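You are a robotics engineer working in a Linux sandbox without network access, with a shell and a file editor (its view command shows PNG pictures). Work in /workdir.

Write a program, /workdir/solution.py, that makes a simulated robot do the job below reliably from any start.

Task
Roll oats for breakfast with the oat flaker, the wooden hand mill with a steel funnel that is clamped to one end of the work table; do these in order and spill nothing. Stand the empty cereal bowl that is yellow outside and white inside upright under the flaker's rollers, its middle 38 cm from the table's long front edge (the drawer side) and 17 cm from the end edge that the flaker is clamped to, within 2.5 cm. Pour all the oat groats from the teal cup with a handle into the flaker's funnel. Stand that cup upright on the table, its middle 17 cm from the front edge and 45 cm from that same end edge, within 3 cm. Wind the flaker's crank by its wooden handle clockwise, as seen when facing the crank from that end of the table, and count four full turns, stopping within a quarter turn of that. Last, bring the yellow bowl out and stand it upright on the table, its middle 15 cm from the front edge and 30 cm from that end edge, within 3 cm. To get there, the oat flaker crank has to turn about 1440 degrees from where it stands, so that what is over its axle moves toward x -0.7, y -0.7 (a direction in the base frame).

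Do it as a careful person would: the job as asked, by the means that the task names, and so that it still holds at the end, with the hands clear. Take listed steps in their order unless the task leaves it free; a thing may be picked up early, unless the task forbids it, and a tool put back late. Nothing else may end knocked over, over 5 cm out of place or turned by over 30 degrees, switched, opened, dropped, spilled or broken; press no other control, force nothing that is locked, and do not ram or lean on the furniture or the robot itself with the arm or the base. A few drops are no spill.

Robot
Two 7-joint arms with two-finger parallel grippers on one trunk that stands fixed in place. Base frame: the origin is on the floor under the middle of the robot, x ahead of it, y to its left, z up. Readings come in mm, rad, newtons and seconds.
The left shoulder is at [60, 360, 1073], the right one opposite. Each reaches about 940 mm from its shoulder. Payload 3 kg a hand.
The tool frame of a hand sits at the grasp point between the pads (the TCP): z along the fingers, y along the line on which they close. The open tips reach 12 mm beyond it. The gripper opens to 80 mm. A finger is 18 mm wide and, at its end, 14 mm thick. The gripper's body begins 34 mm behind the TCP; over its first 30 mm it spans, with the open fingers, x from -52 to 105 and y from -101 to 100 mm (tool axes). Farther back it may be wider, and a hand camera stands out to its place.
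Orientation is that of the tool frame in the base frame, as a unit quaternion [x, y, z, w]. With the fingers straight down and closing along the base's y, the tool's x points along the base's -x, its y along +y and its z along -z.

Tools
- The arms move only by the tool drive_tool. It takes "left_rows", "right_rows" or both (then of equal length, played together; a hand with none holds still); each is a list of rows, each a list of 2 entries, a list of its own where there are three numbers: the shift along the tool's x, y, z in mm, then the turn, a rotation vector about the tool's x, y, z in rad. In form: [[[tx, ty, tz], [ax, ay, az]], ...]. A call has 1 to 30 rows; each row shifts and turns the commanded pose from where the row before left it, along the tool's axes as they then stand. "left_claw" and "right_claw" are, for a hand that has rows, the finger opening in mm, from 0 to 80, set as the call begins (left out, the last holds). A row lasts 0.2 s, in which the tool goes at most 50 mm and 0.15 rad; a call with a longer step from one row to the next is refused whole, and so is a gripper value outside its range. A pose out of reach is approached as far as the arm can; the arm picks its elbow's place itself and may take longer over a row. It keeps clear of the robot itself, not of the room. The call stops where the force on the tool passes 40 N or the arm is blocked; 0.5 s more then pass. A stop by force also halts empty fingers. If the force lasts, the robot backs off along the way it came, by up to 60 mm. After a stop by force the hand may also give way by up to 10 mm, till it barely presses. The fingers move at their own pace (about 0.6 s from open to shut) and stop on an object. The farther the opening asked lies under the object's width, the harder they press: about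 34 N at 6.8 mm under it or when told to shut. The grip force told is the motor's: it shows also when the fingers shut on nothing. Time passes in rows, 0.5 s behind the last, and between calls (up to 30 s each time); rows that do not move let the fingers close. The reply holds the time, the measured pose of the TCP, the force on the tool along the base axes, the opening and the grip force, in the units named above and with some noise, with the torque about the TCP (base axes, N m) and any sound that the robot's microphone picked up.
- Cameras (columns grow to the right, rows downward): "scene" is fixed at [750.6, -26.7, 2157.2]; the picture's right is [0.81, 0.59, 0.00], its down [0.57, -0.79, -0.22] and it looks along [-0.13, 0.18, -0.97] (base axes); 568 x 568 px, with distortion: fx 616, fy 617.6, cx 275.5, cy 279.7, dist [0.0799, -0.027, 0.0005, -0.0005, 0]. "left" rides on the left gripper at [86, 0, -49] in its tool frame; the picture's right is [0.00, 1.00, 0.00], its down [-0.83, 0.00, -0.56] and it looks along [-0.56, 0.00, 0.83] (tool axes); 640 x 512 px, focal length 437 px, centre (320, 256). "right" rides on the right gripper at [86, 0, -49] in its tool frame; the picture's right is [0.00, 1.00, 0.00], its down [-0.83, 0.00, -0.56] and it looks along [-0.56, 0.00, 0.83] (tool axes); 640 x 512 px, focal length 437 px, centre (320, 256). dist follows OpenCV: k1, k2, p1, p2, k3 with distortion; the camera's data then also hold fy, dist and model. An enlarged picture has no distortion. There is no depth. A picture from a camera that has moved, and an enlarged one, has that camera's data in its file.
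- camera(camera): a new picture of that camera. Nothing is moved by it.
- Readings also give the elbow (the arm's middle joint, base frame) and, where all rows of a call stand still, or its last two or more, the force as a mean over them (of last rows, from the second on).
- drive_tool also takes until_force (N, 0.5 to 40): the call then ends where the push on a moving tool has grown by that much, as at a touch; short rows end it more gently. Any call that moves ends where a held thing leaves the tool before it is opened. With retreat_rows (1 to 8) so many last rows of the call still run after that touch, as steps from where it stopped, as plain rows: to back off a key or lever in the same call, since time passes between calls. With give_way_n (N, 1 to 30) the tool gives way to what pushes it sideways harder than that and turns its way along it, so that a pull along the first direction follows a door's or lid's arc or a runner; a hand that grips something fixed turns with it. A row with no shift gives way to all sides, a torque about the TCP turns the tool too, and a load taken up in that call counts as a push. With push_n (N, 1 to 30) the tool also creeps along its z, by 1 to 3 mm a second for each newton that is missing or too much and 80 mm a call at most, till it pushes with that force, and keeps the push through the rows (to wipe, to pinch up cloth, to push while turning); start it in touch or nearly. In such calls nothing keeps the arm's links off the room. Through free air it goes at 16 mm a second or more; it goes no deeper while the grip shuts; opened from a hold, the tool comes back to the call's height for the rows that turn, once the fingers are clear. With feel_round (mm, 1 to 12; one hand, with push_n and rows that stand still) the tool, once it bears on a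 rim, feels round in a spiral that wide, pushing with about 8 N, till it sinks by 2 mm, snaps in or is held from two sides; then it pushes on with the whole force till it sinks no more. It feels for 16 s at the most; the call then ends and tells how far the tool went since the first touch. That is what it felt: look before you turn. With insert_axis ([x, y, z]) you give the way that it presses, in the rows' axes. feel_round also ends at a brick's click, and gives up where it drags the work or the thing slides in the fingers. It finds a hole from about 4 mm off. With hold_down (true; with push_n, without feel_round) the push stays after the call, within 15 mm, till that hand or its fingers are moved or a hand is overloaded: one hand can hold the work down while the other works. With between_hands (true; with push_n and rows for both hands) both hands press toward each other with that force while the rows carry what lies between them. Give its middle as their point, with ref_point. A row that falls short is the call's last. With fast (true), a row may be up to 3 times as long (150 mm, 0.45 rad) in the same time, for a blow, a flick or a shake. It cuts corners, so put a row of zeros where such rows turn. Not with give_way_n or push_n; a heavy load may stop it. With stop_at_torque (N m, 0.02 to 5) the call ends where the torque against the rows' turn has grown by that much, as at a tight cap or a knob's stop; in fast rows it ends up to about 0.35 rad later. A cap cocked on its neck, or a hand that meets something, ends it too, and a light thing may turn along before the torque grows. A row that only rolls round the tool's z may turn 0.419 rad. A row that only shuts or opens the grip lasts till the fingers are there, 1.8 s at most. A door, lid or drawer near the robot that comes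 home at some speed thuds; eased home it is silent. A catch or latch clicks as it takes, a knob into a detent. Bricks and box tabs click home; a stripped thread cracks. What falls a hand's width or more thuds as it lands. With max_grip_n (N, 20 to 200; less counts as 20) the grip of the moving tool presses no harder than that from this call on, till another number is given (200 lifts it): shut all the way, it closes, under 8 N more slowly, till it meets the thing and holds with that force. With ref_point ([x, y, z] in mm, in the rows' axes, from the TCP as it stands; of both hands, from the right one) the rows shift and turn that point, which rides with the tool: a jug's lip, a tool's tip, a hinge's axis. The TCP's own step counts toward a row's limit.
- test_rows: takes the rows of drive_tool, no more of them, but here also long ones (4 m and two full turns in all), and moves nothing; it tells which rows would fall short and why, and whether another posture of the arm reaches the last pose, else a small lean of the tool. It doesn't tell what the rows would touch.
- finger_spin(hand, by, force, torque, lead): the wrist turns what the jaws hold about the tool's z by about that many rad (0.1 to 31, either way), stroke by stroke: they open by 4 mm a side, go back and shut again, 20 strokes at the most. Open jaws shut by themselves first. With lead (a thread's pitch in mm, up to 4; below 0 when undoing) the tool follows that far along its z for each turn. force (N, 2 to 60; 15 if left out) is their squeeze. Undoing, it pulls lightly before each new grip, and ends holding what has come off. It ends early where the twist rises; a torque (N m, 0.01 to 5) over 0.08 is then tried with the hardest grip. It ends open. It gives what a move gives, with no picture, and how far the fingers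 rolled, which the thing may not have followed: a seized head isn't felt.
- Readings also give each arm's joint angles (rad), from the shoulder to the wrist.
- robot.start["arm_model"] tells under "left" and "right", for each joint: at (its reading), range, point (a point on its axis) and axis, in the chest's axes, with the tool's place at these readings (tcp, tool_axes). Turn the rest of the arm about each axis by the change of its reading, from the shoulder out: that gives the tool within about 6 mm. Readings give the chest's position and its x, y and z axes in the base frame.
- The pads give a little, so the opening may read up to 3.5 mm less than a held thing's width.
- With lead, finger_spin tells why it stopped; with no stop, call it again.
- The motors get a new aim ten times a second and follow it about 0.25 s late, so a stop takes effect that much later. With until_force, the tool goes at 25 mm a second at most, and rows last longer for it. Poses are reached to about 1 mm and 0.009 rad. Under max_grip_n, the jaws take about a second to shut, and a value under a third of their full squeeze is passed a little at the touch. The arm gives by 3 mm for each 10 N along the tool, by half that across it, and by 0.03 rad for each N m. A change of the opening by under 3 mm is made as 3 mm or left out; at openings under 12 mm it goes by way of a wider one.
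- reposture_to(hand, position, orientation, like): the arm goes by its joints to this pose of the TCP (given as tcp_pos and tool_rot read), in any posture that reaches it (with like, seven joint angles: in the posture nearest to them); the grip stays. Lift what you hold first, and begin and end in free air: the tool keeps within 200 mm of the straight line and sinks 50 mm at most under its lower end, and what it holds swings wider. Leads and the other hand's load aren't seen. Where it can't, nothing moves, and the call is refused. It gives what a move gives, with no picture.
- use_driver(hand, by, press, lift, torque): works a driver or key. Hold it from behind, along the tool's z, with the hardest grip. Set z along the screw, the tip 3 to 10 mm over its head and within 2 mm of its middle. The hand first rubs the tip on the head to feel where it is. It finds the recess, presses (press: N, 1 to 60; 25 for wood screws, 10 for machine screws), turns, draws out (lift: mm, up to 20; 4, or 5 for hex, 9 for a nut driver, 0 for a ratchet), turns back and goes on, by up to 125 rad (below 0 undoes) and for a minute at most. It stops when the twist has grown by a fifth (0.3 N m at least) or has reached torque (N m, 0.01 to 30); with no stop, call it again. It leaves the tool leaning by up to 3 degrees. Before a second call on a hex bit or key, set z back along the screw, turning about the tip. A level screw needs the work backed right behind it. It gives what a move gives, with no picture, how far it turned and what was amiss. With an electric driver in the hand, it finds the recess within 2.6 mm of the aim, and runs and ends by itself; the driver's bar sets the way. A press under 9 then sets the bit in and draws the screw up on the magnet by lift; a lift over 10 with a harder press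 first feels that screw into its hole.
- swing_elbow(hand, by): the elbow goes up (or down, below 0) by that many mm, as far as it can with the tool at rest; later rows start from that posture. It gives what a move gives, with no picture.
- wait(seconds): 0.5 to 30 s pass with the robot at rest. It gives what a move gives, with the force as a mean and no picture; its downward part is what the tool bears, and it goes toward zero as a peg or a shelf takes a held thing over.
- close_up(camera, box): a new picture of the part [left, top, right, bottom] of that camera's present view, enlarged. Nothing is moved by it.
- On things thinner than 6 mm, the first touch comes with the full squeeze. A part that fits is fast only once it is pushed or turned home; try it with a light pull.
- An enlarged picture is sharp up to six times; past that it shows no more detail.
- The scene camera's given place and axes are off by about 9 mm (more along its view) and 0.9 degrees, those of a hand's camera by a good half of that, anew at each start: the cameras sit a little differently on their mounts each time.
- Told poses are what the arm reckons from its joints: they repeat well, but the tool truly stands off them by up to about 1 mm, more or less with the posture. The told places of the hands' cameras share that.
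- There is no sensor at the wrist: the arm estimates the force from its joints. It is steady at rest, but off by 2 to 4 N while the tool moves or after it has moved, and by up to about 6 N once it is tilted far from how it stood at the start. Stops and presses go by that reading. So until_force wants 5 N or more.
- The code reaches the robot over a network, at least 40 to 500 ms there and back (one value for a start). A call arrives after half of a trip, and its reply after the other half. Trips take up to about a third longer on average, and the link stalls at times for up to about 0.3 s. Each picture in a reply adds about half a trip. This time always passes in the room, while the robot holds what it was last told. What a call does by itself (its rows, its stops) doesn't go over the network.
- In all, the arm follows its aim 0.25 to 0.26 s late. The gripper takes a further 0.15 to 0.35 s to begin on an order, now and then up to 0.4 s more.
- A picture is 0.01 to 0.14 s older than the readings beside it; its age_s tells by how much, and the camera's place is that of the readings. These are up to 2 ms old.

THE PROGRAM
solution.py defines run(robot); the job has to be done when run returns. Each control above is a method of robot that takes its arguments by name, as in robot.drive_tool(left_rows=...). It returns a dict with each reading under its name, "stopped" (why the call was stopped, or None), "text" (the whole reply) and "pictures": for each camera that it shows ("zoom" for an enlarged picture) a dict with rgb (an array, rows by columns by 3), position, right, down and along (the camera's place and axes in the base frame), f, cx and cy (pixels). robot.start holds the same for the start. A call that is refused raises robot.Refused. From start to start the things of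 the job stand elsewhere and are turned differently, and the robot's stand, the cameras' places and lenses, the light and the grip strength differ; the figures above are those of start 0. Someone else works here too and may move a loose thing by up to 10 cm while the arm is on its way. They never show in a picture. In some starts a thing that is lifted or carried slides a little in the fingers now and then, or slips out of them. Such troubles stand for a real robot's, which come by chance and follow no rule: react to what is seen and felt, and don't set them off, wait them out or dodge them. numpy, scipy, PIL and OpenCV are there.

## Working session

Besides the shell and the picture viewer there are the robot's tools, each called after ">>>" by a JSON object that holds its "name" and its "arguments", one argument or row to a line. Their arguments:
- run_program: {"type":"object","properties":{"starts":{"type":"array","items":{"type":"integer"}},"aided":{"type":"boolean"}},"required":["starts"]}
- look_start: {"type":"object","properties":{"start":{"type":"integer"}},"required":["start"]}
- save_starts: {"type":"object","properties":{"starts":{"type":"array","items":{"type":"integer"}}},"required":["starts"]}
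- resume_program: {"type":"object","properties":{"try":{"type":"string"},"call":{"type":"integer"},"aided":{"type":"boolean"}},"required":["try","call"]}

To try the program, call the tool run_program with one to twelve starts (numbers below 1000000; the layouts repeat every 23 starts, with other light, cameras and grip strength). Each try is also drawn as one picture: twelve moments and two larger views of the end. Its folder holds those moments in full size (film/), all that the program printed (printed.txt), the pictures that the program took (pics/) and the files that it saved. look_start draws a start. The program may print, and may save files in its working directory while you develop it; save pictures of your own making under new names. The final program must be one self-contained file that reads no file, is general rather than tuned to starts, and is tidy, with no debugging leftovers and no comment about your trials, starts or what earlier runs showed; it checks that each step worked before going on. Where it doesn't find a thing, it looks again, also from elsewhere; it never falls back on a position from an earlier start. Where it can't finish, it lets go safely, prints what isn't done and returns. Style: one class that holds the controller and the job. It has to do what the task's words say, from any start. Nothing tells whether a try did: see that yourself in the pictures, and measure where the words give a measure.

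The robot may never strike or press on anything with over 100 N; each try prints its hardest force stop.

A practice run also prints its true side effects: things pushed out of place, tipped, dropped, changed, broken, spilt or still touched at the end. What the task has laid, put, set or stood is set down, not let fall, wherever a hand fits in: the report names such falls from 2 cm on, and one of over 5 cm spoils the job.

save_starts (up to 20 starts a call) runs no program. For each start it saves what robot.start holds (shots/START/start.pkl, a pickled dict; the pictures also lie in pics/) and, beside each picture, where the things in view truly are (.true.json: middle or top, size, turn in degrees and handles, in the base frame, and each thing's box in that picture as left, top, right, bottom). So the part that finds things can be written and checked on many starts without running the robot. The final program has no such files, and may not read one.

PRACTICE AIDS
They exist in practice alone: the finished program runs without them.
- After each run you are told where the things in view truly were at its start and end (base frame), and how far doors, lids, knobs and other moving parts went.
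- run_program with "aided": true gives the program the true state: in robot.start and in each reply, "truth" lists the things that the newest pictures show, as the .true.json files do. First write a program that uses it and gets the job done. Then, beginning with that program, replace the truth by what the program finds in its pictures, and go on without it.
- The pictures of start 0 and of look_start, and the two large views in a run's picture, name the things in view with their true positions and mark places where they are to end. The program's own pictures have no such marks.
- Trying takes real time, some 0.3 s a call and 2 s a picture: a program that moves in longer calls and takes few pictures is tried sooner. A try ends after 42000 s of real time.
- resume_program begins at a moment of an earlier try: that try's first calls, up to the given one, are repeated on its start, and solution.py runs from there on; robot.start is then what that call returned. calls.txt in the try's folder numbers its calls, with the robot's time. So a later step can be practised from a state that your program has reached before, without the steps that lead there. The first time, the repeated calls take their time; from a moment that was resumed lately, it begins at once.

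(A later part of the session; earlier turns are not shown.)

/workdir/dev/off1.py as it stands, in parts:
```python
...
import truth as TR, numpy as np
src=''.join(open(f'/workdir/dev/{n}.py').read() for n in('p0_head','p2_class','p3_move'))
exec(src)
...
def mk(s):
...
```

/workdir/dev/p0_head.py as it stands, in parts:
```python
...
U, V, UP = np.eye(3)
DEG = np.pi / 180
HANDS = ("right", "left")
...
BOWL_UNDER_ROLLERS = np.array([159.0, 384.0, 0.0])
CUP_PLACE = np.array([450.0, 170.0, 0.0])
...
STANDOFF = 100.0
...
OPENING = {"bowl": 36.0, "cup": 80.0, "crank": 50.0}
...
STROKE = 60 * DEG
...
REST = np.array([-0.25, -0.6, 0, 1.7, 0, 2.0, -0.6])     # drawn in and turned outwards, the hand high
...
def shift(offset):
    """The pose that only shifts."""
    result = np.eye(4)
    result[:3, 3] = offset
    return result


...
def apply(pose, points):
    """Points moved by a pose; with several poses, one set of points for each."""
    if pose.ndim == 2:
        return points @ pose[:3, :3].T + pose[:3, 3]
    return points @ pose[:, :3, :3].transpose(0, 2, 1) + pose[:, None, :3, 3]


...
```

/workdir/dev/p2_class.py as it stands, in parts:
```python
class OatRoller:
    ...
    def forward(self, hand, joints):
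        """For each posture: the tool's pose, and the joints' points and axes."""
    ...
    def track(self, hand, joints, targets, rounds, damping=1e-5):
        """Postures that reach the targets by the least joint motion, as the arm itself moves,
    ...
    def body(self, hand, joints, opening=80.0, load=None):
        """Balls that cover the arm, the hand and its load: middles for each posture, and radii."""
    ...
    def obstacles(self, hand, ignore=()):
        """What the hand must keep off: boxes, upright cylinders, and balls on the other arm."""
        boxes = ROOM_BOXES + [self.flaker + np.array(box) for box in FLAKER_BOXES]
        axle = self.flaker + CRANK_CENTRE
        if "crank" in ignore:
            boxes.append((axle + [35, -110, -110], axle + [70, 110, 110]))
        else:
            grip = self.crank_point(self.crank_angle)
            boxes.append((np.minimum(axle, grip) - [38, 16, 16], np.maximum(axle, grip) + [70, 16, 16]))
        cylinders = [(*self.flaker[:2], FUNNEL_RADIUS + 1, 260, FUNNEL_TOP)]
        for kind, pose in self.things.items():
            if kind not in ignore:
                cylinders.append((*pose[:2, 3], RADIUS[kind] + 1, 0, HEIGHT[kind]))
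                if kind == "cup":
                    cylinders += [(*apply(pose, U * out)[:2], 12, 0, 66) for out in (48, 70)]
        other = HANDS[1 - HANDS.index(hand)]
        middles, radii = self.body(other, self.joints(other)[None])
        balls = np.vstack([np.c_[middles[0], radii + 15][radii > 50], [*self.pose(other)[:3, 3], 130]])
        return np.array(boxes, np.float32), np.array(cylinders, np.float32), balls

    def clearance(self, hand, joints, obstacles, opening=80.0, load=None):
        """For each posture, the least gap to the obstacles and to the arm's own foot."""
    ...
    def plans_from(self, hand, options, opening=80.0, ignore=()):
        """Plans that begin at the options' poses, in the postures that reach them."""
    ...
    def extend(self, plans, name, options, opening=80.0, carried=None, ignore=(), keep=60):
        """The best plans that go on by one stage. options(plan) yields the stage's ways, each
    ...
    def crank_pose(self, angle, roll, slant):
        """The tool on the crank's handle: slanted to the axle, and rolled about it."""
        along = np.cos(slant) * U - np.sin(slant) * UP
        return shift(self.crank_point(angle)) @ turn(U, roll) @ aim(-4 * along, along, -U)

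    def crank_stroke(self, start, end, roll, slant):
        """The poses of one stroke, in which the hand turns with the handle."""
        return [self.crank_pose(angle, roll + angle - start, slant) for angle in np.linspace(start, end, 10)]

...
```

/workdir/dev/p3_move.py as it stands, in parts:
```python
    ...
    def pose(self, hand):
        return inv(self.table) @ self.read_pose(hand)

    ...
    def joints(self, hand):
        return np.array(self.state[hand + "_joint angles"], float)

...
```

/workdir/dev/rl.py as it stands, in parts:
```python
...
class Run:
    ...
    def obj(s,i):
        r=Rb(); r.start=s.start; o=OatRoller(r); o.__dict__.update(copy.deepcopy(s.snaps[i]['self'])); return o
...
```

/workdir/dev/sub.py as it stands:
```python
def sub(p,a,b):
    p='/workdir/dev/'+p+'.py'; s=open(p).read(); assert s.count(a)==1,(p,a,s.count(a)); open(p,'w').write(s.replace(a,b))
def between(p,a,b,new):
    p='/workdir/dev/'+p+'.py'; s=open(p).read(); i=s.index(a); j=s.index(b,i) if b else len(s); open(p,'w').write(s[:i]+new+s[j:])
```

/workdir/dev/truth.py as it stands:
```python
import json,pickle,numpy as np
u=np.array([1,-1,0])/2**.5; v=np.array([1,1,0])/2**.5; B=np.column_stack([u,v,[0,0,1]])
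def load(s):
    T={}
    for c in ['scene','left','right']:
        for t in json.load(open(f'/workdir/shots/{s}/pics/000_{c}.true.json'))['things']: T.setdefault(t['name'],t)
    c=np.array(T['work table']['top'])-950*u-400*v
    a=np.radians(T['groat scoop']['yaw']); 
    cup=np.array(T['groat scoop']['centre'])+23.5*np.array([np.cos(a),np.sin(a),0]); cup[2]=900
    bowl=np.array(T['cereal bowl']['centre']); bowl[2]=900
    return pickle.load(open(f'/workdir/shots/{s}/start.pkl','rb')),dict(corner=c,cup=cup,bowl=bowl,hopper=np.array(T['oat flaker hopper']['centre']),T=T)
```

View /tmp/m.png

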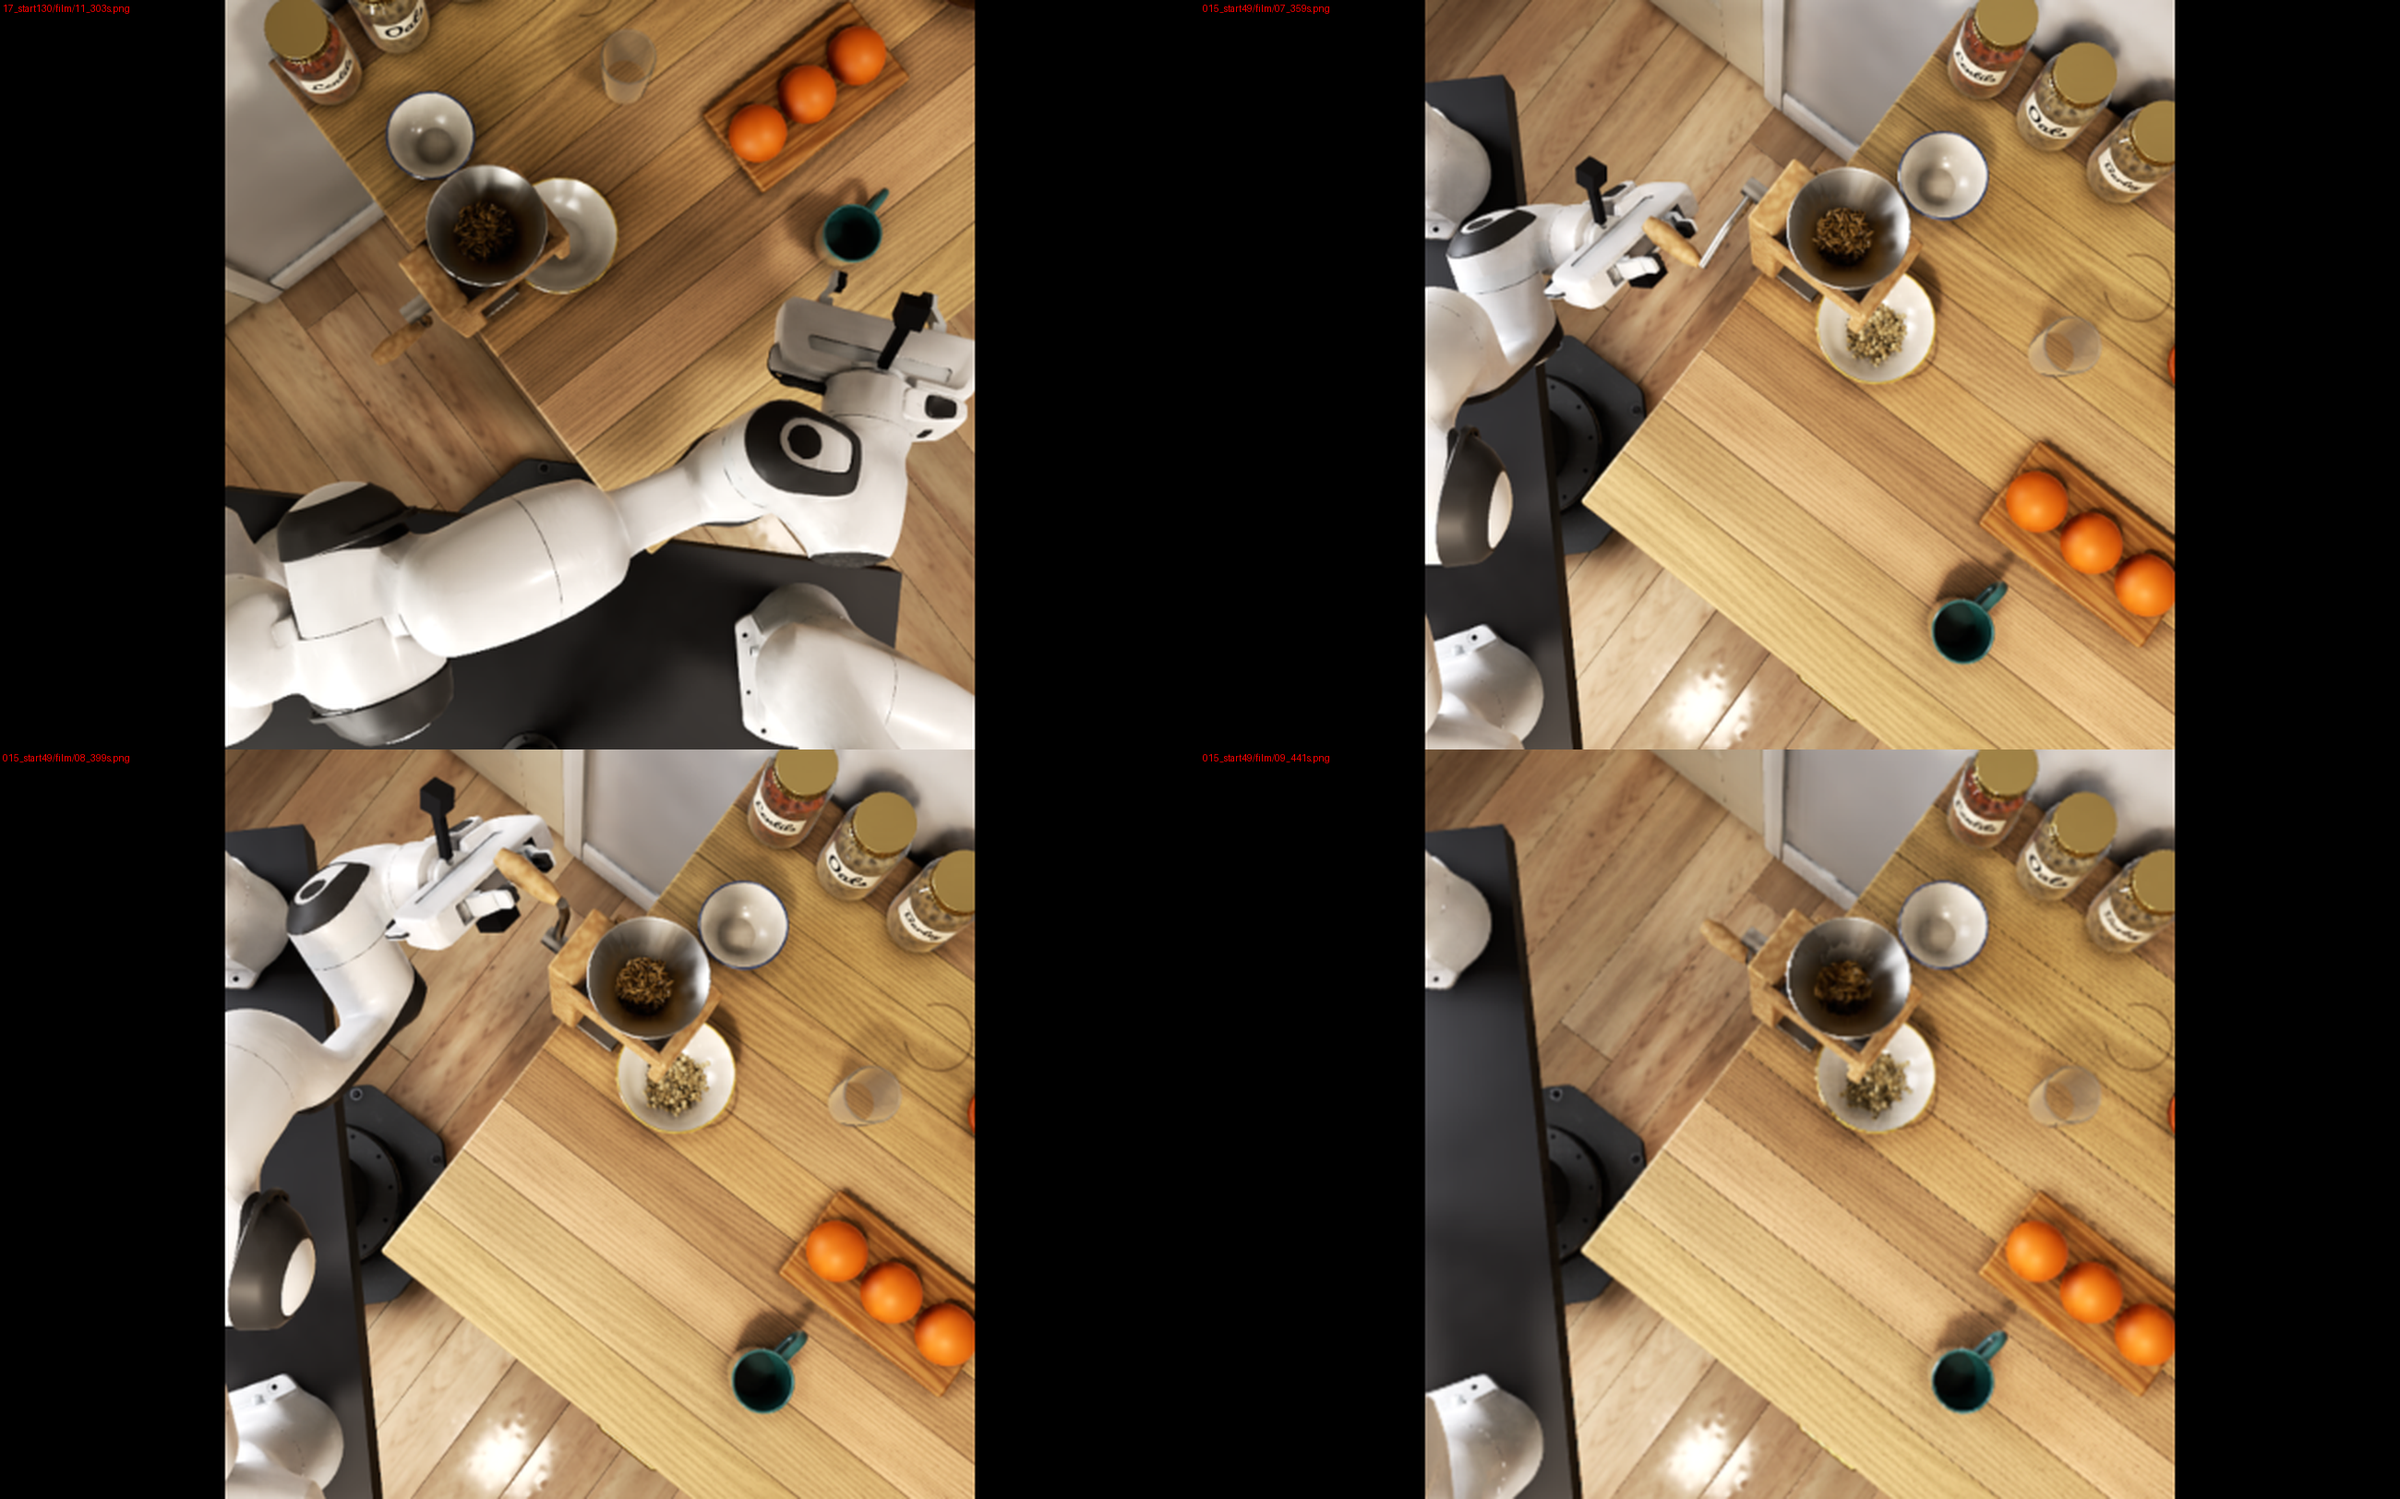

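```bash
cd /workdir; cat > dev/off15.py <<'E'
exec(open('/workdir/dev/rl.py').read())
R=Run('017_start130'); o=R.obj(len(R.snaps)-1); o.state.update(R.log[-3][3])
hand='left'; start=o.joints(hand); ends=np.array([start,REST]); tools=o.forward(hand,ends)[0]
print(start, o.joints('right'), apply(o.table,o.pose('right')[:3,3]), apply(o.table,o.forward('right',REST[None])[1][0]))
ob=o.obstacles(hand); e=np.zeros((0,4))
far=np.array([[1e4,1e4,1e4,1.]])
for rise in (0,100,200,320):
    lifted,miss=o.track(hand,ends,shift(UP*rise)@tools,12,damping=1e-2)
    dense=np.vstack([np.linspace(start,lifted[0],5),np.linspace(lifted[0],REST,15)])
    print(rise,o.clearance(hand,dense,ob).round(),'\n  w/o other',o.clearance(hand,dense,(ob[0],ob[1],far)).round())
E
python dev/off15.py
```

```text
[ 1.3  0.7 -0.2  1.5 -1.5  0.8 -1. ] [-0.3 -0.6  0.   1.7  0.   2.  -0.6] [ 342.9 -431.3 1424.9] [[  59.9 -360.  1073.2]
 [  59.9 -360.  1073.2]
 [-113.  -315.8 1333.9]
 [ -47.  -332.7 1380.6]
 [ 248.3 -408.1 1628.3]
 [ 248.3 -408.1 1628.3]
 [ 337.8 -431.  1525.1]]
0 [ 65.  65.  65.  65.  65.  65.  73.  87.  55.  25.   7.  31.  21.  10. -25.  16.  75. 119. 149. 187.] 
  w/o other [ 65.  65.  65.  65.  65.  65.  73.  87.  55.  25.   7.  31.  21.  10. -25.  16.  75. 119. 149. 187.]
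100 [ 65.  75.  91.  88.  78.  78.  92.  95.  58.  26.  40.  39.  28.  -2.  -7.  36.  88. 126. 153. 187.] 
  w/o other [ 65.  75.  91. 110. 131. 131. 140.  95.  58.  26.  40.  39.  28.  -2.  -7.  36.  88. 126. 153. 187.]
200 [ 65.  89.  74.  57.  45.  45.  41.  74.  80.  75.  76.  47.   5. -33.  -0.  52.  99. 133. 156. 187.] 
  w/o other [ 65.  89. 129. 174. 199. 199. 161. 118.  80.  75.  76.  47.   5. -33.  -0.  52.  99. 133. 156. 187.]
320 [ 65.  79.  44.   4. -51. -51.  14.  79. 149.  96.  39.  -1. -12. -27.   4.  63. 110. 139. 159. 187.] 
  w/o other [ 65. 109. 181. 210. 215. 215. 211. 171. 149.  96.  39.  -1. -12. -27.   4.  63. 110. 139. 159. 187.]
```

```bash
cd /workdir; cat > dev/off16.py <<'E'
exec(open('/workdir/dev/rl.py').read())
import re
for d in ['013_start25','013_start29','015_start60','015_start64']:
    R=Run(d); o=R.obj(len(R.snaps)-1)
    for l in open(R.d+'/dev.txt'):
        if 'POSTURE' in l:
            hand=l.split()[3]; a,b,c=[np.array(eval(x)) for x in re.findall(r'\[.*?\]',l)]
            Q=np.linspace(a,b,7); T,p,_=o.forward(hand,Q); print(d,a.tolist(),b.tolist()); print(np.c_[T[:,:3,3],p[:,4],apply(T,np.array([[93,0,-57.]]))[:,0]].round())
# accepted: dips
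dips=[]
for d in sorted(glob.glob('/workdir/runs/01[35]_*')):
    R=Run(d); o=R.obj(len(R.snaps)-1); prev=R.start
    for n,name,k,rep in R.log:
        if 'left_joint angles' not in rep: continue
        if name=='reposture_to':
            h=k['hand']; Q=np.linspace(prev[h+'_joint angles'],rep[h+'_joint angles'],15); T,p,_=o.forward(h,Q); z=T[:,2,3]
            w=p[:,4]; 
            dips.append((min(z[0],z[-1])-z.min(),w[:,1].max(),*w[w[:,1].argmax()][[0,2]],np.abs(np.array(k['like'])-Q[-1]).max()))
        prev=rep
dips=np.array(dips); print(np.sort(dips[:,0])[-10:]); print(dips[np.argsort(-dips[:,1])[:15]]); print(np.sort(dips[:,4])[-10:].round(2).tolist())
E
python dev/off16.py
```

```text
013_start25 [-0.56, -0.32, 0.16, 1.9, 0.85, 2.08, -0.27] [-0.94, -0.05, 0.38, 2.09, 1.72, 2.17, 0.05]
[[-169.  366.  421. -309.  449.  577. -266.  350.  469.]
 [-154.  373.  418. -311.  472.  547. -253.  360.  462.]
 [-143.  386.  419. -316.  492.  516. -244.  373.  458.]
 [-137.  402.  422. -324.  511.  485. -240.  390.  456.]
 [-136.  424.  427. -334.  527.  454. -240.  410.  454.]
 [-140.  450.  432. -345.  541.  423. -246.  433.  453.]
 [-150.  479.  437. -358.  552.  392. -257.  458.  450.]]
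013_start29 [0.58, -0.34, 0.12, 1.4, 0.04, 2.08, 0.72] [-0.08, 0.2, 0.01, 1.16, 0.88, 1.68, 1.27]
[[-204.  124.  551. -292.  117.  758. -270.   58.  607.]
 [-160.  153.  541. -256.  168.  744. -217.   86.  605.]
 [-120.  193.  533. -228.  227.  728. -168.  126.  605.]
 [ -87.  243.  527. -212.  290.  707. -125.  180.  606.]
 [ -61.  304.  521. -206.  358.  684.  -92.  247.  608.]
 [ -47.  376.  515. -213.  427.  658.  -71.  326.  609.]
 [ -46.  455.  508. -232.  495.  628.  -66.  416.  607.]]
015_start60 [-0.75, -0.05, 0.34, 1.69, 0.7, 2.03, -0.29] [-1.27, 0.49, 0.71, 1.69, 1.39, 2.06, 0.02]
[[-116.  315.  375. -238.  391.  548. -207.  296.  432.]
 [-107.  334.  361. -249.  427.  508. -201.  318.  414.]
 [-103.  355.  352. -265.  459.  468. -200.  341.  400.]
 [-105.  379.  348. -285.  486.  428. -205.  365.  389.]
 [-113.  406.  348. -309.  509.  389. -216.  391.  381.]
 [-129.  435.  352. -334.  527.  351. -234.  418.  376.]
 [-153.  467.  359. -362.  540.  316. -260.  445.  371.]]
015_start64 [-0.71, -0.12, 0.33, 1.79, 0.73, 2.0, -0.33] [-1.27, 0.35, 0.76, 1.87, 1.46, 2.01, -0.06]
[[-153.  336.  367. -275.  415.  538. -246.  320.  421.]
 [-140.  350.  353. -281.  446.  499. -236.  337.  403.]
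 [-132.  367.  344. -292.  473.  461. -230.  355.  389.]
 [-128.  387.  340. -307.  497.  422. -229.  375.  379.]
 [-131.  411.  342. -325.  516.  386. -234.  396.  373.]
 [-140.  438.  348. -344.  531.  352. -245.  420.  370.]
 [-156.  467.  357. -365.  542.  321. -262.  445.  370.]]
[ 0.   0.1  0.2  0.3  0.3  0.7  2.6  8.9 19.6 25.1]
[[   0.   597.2 -341.3  146.5    0. ]
 [   0.   597.2 -343.2  147.4    0. ]
 [   0.   596.8 -339.3   72.     0. ]
 [   0.   596.2 -342.2  146.7    0. ]
 [   0.   595.6 -340.8   72.3    0. ]
 [   0.   595.3 -340.3   85.7    0. ]
 [   0.   595.1 -346.2   84.     0. ]
 [   0.   594.9 -345.7   83.8    0. ]
 [   0.   593.6 -341.1   99.5    0. ]
 [   0.   593.4 -344.8   83.3    0. ]
 [   0.   593.1 -341.7  105.9    0. ]
 [   0.   590.2 -330.9  293.8    0.1]
 [   0.   590.2 -330.4  287.6    0. ]
 [   0.   588.9 -329.6  244.3    0. ]
 [   0.   588.8 -330.1  244.1    0. ]]
[0.18, 0.18, 0.18, 0.21, 0.21, 0.21, 0.21, 0.29, 0.29, 0.38]
```

```bash
cd /workdir; python - <<'E'
exec(open('dev/sub.py').read())
sub('p2_class','''        middles, radii = self.body(other, self.joints(other)[None])
        balls = np.vstack([np.c_[middles[0], radii + 15][radii > 50], [*self.pose(other)[:3, 3], 130]])
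''','''        middles, radii = self.body(other, self.joints(other)[None])
        tool, points, axes = (part[0] for part in self.forward(other, self.joints(other)[None]))
        foot = points[1] + np.vstack([np.outer((-65, 0, 65), axes[1]), np.outer((-90, -180), UP)])
        balls = np.vstack([np.c_[middles[0], radii + 15][radii > 50], np.c_[foot, [62] * 5], [*tool[:3, 3], 130]])
''')
E
cat > dev/off17.py <<'E'
import sys; A=sys.argv[1:]; sys.argv=sys.argv[:1]
exec(open('/workdir/dev/off1.py').read())
def plan_crank(self, hand, goal, slants, changes, keep):
    angles = np.linspace(self.crank_angle, goal, max(round((goal - self.crank_angle) / STROKE), 1) + 1)
    options = [dict(pose=self.crank_pose(angles[0], roll, slant) @ shift(-STANDOFF * UP), holds=[(roll, slant)])
               for roll, slant in product(np.arange(-180, 180, 15) * DEG, np.array(slants) * DEG)]
    plans = self.plans_from(hand, options, OPENING["crank"])
    for k,(start, end) in enumerate(zip(angles, angles[1:])):
        def ways(plan):
            for dr,ds in changes:
                hold=np.add(plan['holds'][-1],(dr*DEG,ds*DEG))
                if min(slants)-1<hold[1]/DEG<max(slants)+1:
                    yield 0,self.crank_stroke(start,end,*hold)[::3],dict(holds=plan['holds']+[hold])
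        plans = self.extend(plans, "stroke", ways, OPENING["crank"], ignore=("crank",), keep=keep)
        if not plans: return 'dead at %d'%k
    p=plans[0]
    return '%.2f '%(p['cost']/len(angles)*10)+' '.join('%d/%d'%tuple(np.round(np.array(h)/DEG)) for h in p['holds'][1:8])
for s in map(int,A):
    o=mk(s); o.things={'bowl':shift(BOWL_UNDER_ROLLERS),'cup':shift(CUP_PLACE)}
    print(s,apply(o.table,o.flaker)[:2])
    for h in HANDS:
        for name,slants,ch,keep in (('old',(35,45,55),[(0,0)],40),('wide',(25,35,45,55,65,75),[(0,0)],100),('roll',(35,45,55,65),[(0,0),(20,0),(-20,0)],80),('both',(25,35,45,55,65),[(0,0),(25,0),(-25,0),(0,10),(0,-10)],80)):
            t=time.time(); print('   ',h,name,plan_crank(o,h,4*np.pi,slants,ch,keep),'%.0fs'%(time.time()-t),flush=True)
E
export OMP_NUM_THREADS=1; (python dev/off17.py 15 1 > /tmp/a.txt 2>&1 &); python dev/off17.py 3 11; sleep 5; cat /tmp/a.txt
```

```text
3 [572.82 106.18]
    right old 11.74 75/55 75/55 75/55 75/55 75/55 75/55 75/55 1s
    right wide 11.74 75/55 75/55 75/55 75/55 75/55 75/55 75/55 1s
    right roll 7.74 50/45 70/45 70/45 70/45 50/45 50/45 50/45 4s
    right both 6.59 60/45 60/35 60/35 60/45 60/55 60/45 60/35 6s
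    left old 7.42 -120/45 -120/45 -120/45 -120/45 -120/45 -120/45 -120/45 1s
    left wide 7.42 -120/45 -120/45 -120/45 -120/45 -120/45 -120/45 -120/45 1s
    left roll 7.10 -120/45 -100/45 -100/45 -120/45 -120/45 -140/45 -120/45 4s
    left both 6.56 -120/45 -95/45 -95/45 -120/45 -120/55 -120/45 -120/45 7s
11 [643.82 106.18]
    right old 6.36 75/45 75/45 75/45 75/45 75/45 75/45 75/45 1s
    right wide 6.36 75/45 75/45 75/45 75/45 75/45 75/45 75/45 1s
    right roll 5.83 60/35 60/35 80/35 100/35 100/35 80/35 60/35 4s
    right both 5.47 60/35 60/35 85/35 85/25 85/25 60/25 60/35 6s
    left old 4.05 -105/45 -105/45 -105/45 -105/45 -105/45 -105/45 -105/45 1s
    left wide 4.05 -105/45 -105/45 -105/45 -105/45 -105/45 -105/45 -105/45 2s
    left roll 3.92 -110/45 -90/45 -90/45 -90/45 -110/45 -110/45 -90/45 4s
    left both 3.95 -115/45 -90/45 -90/45 -90/45 -115/45 -115/45 -90/45 7s
15 [501.82 106.18]
    right old dead at 6 0s
    right wide dead at 6 0s
    right roll 12.74 75/55 95/55 75/55 55/55 55/55 75/55 75/55 3s
    right both 11.16 60/55 60/45 60/55 60/55 60/55 35/55 60/55 5s
    left old dead at 4 0s
    left wide dead at 4 1s
    left roll dead at 3 1s
    left both 14.27 -120/45 -95/45 -120/45 -120/55 -120/65 -120/55 -120/45 6s
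1 [572.82 177.18]
    right old dead at 1 0s
    right wide dead at 1 0s
    right roll dead at 3 0s
    right both 10.99 60/55 60/45 60/55 60/55 60/65 60/55 60/45 4s
    left old 6.27 -120/45 -120/45 -120/45 -120/45 -120/45 -120/45 -120/45 1s
    left wide 6.27 -120/45 -120/45 -120/45 -120/45 -120/45 -120/45 -120/45 1s
    left roll 6.13 -120/45 -100/45 -120/45 -140/45 -120/45 -140/45 -120/45 4s
    left both 5.82 -120/45 -120/45 -95/45 -120/45 -120/55 -120/45 -120/45 7s
```

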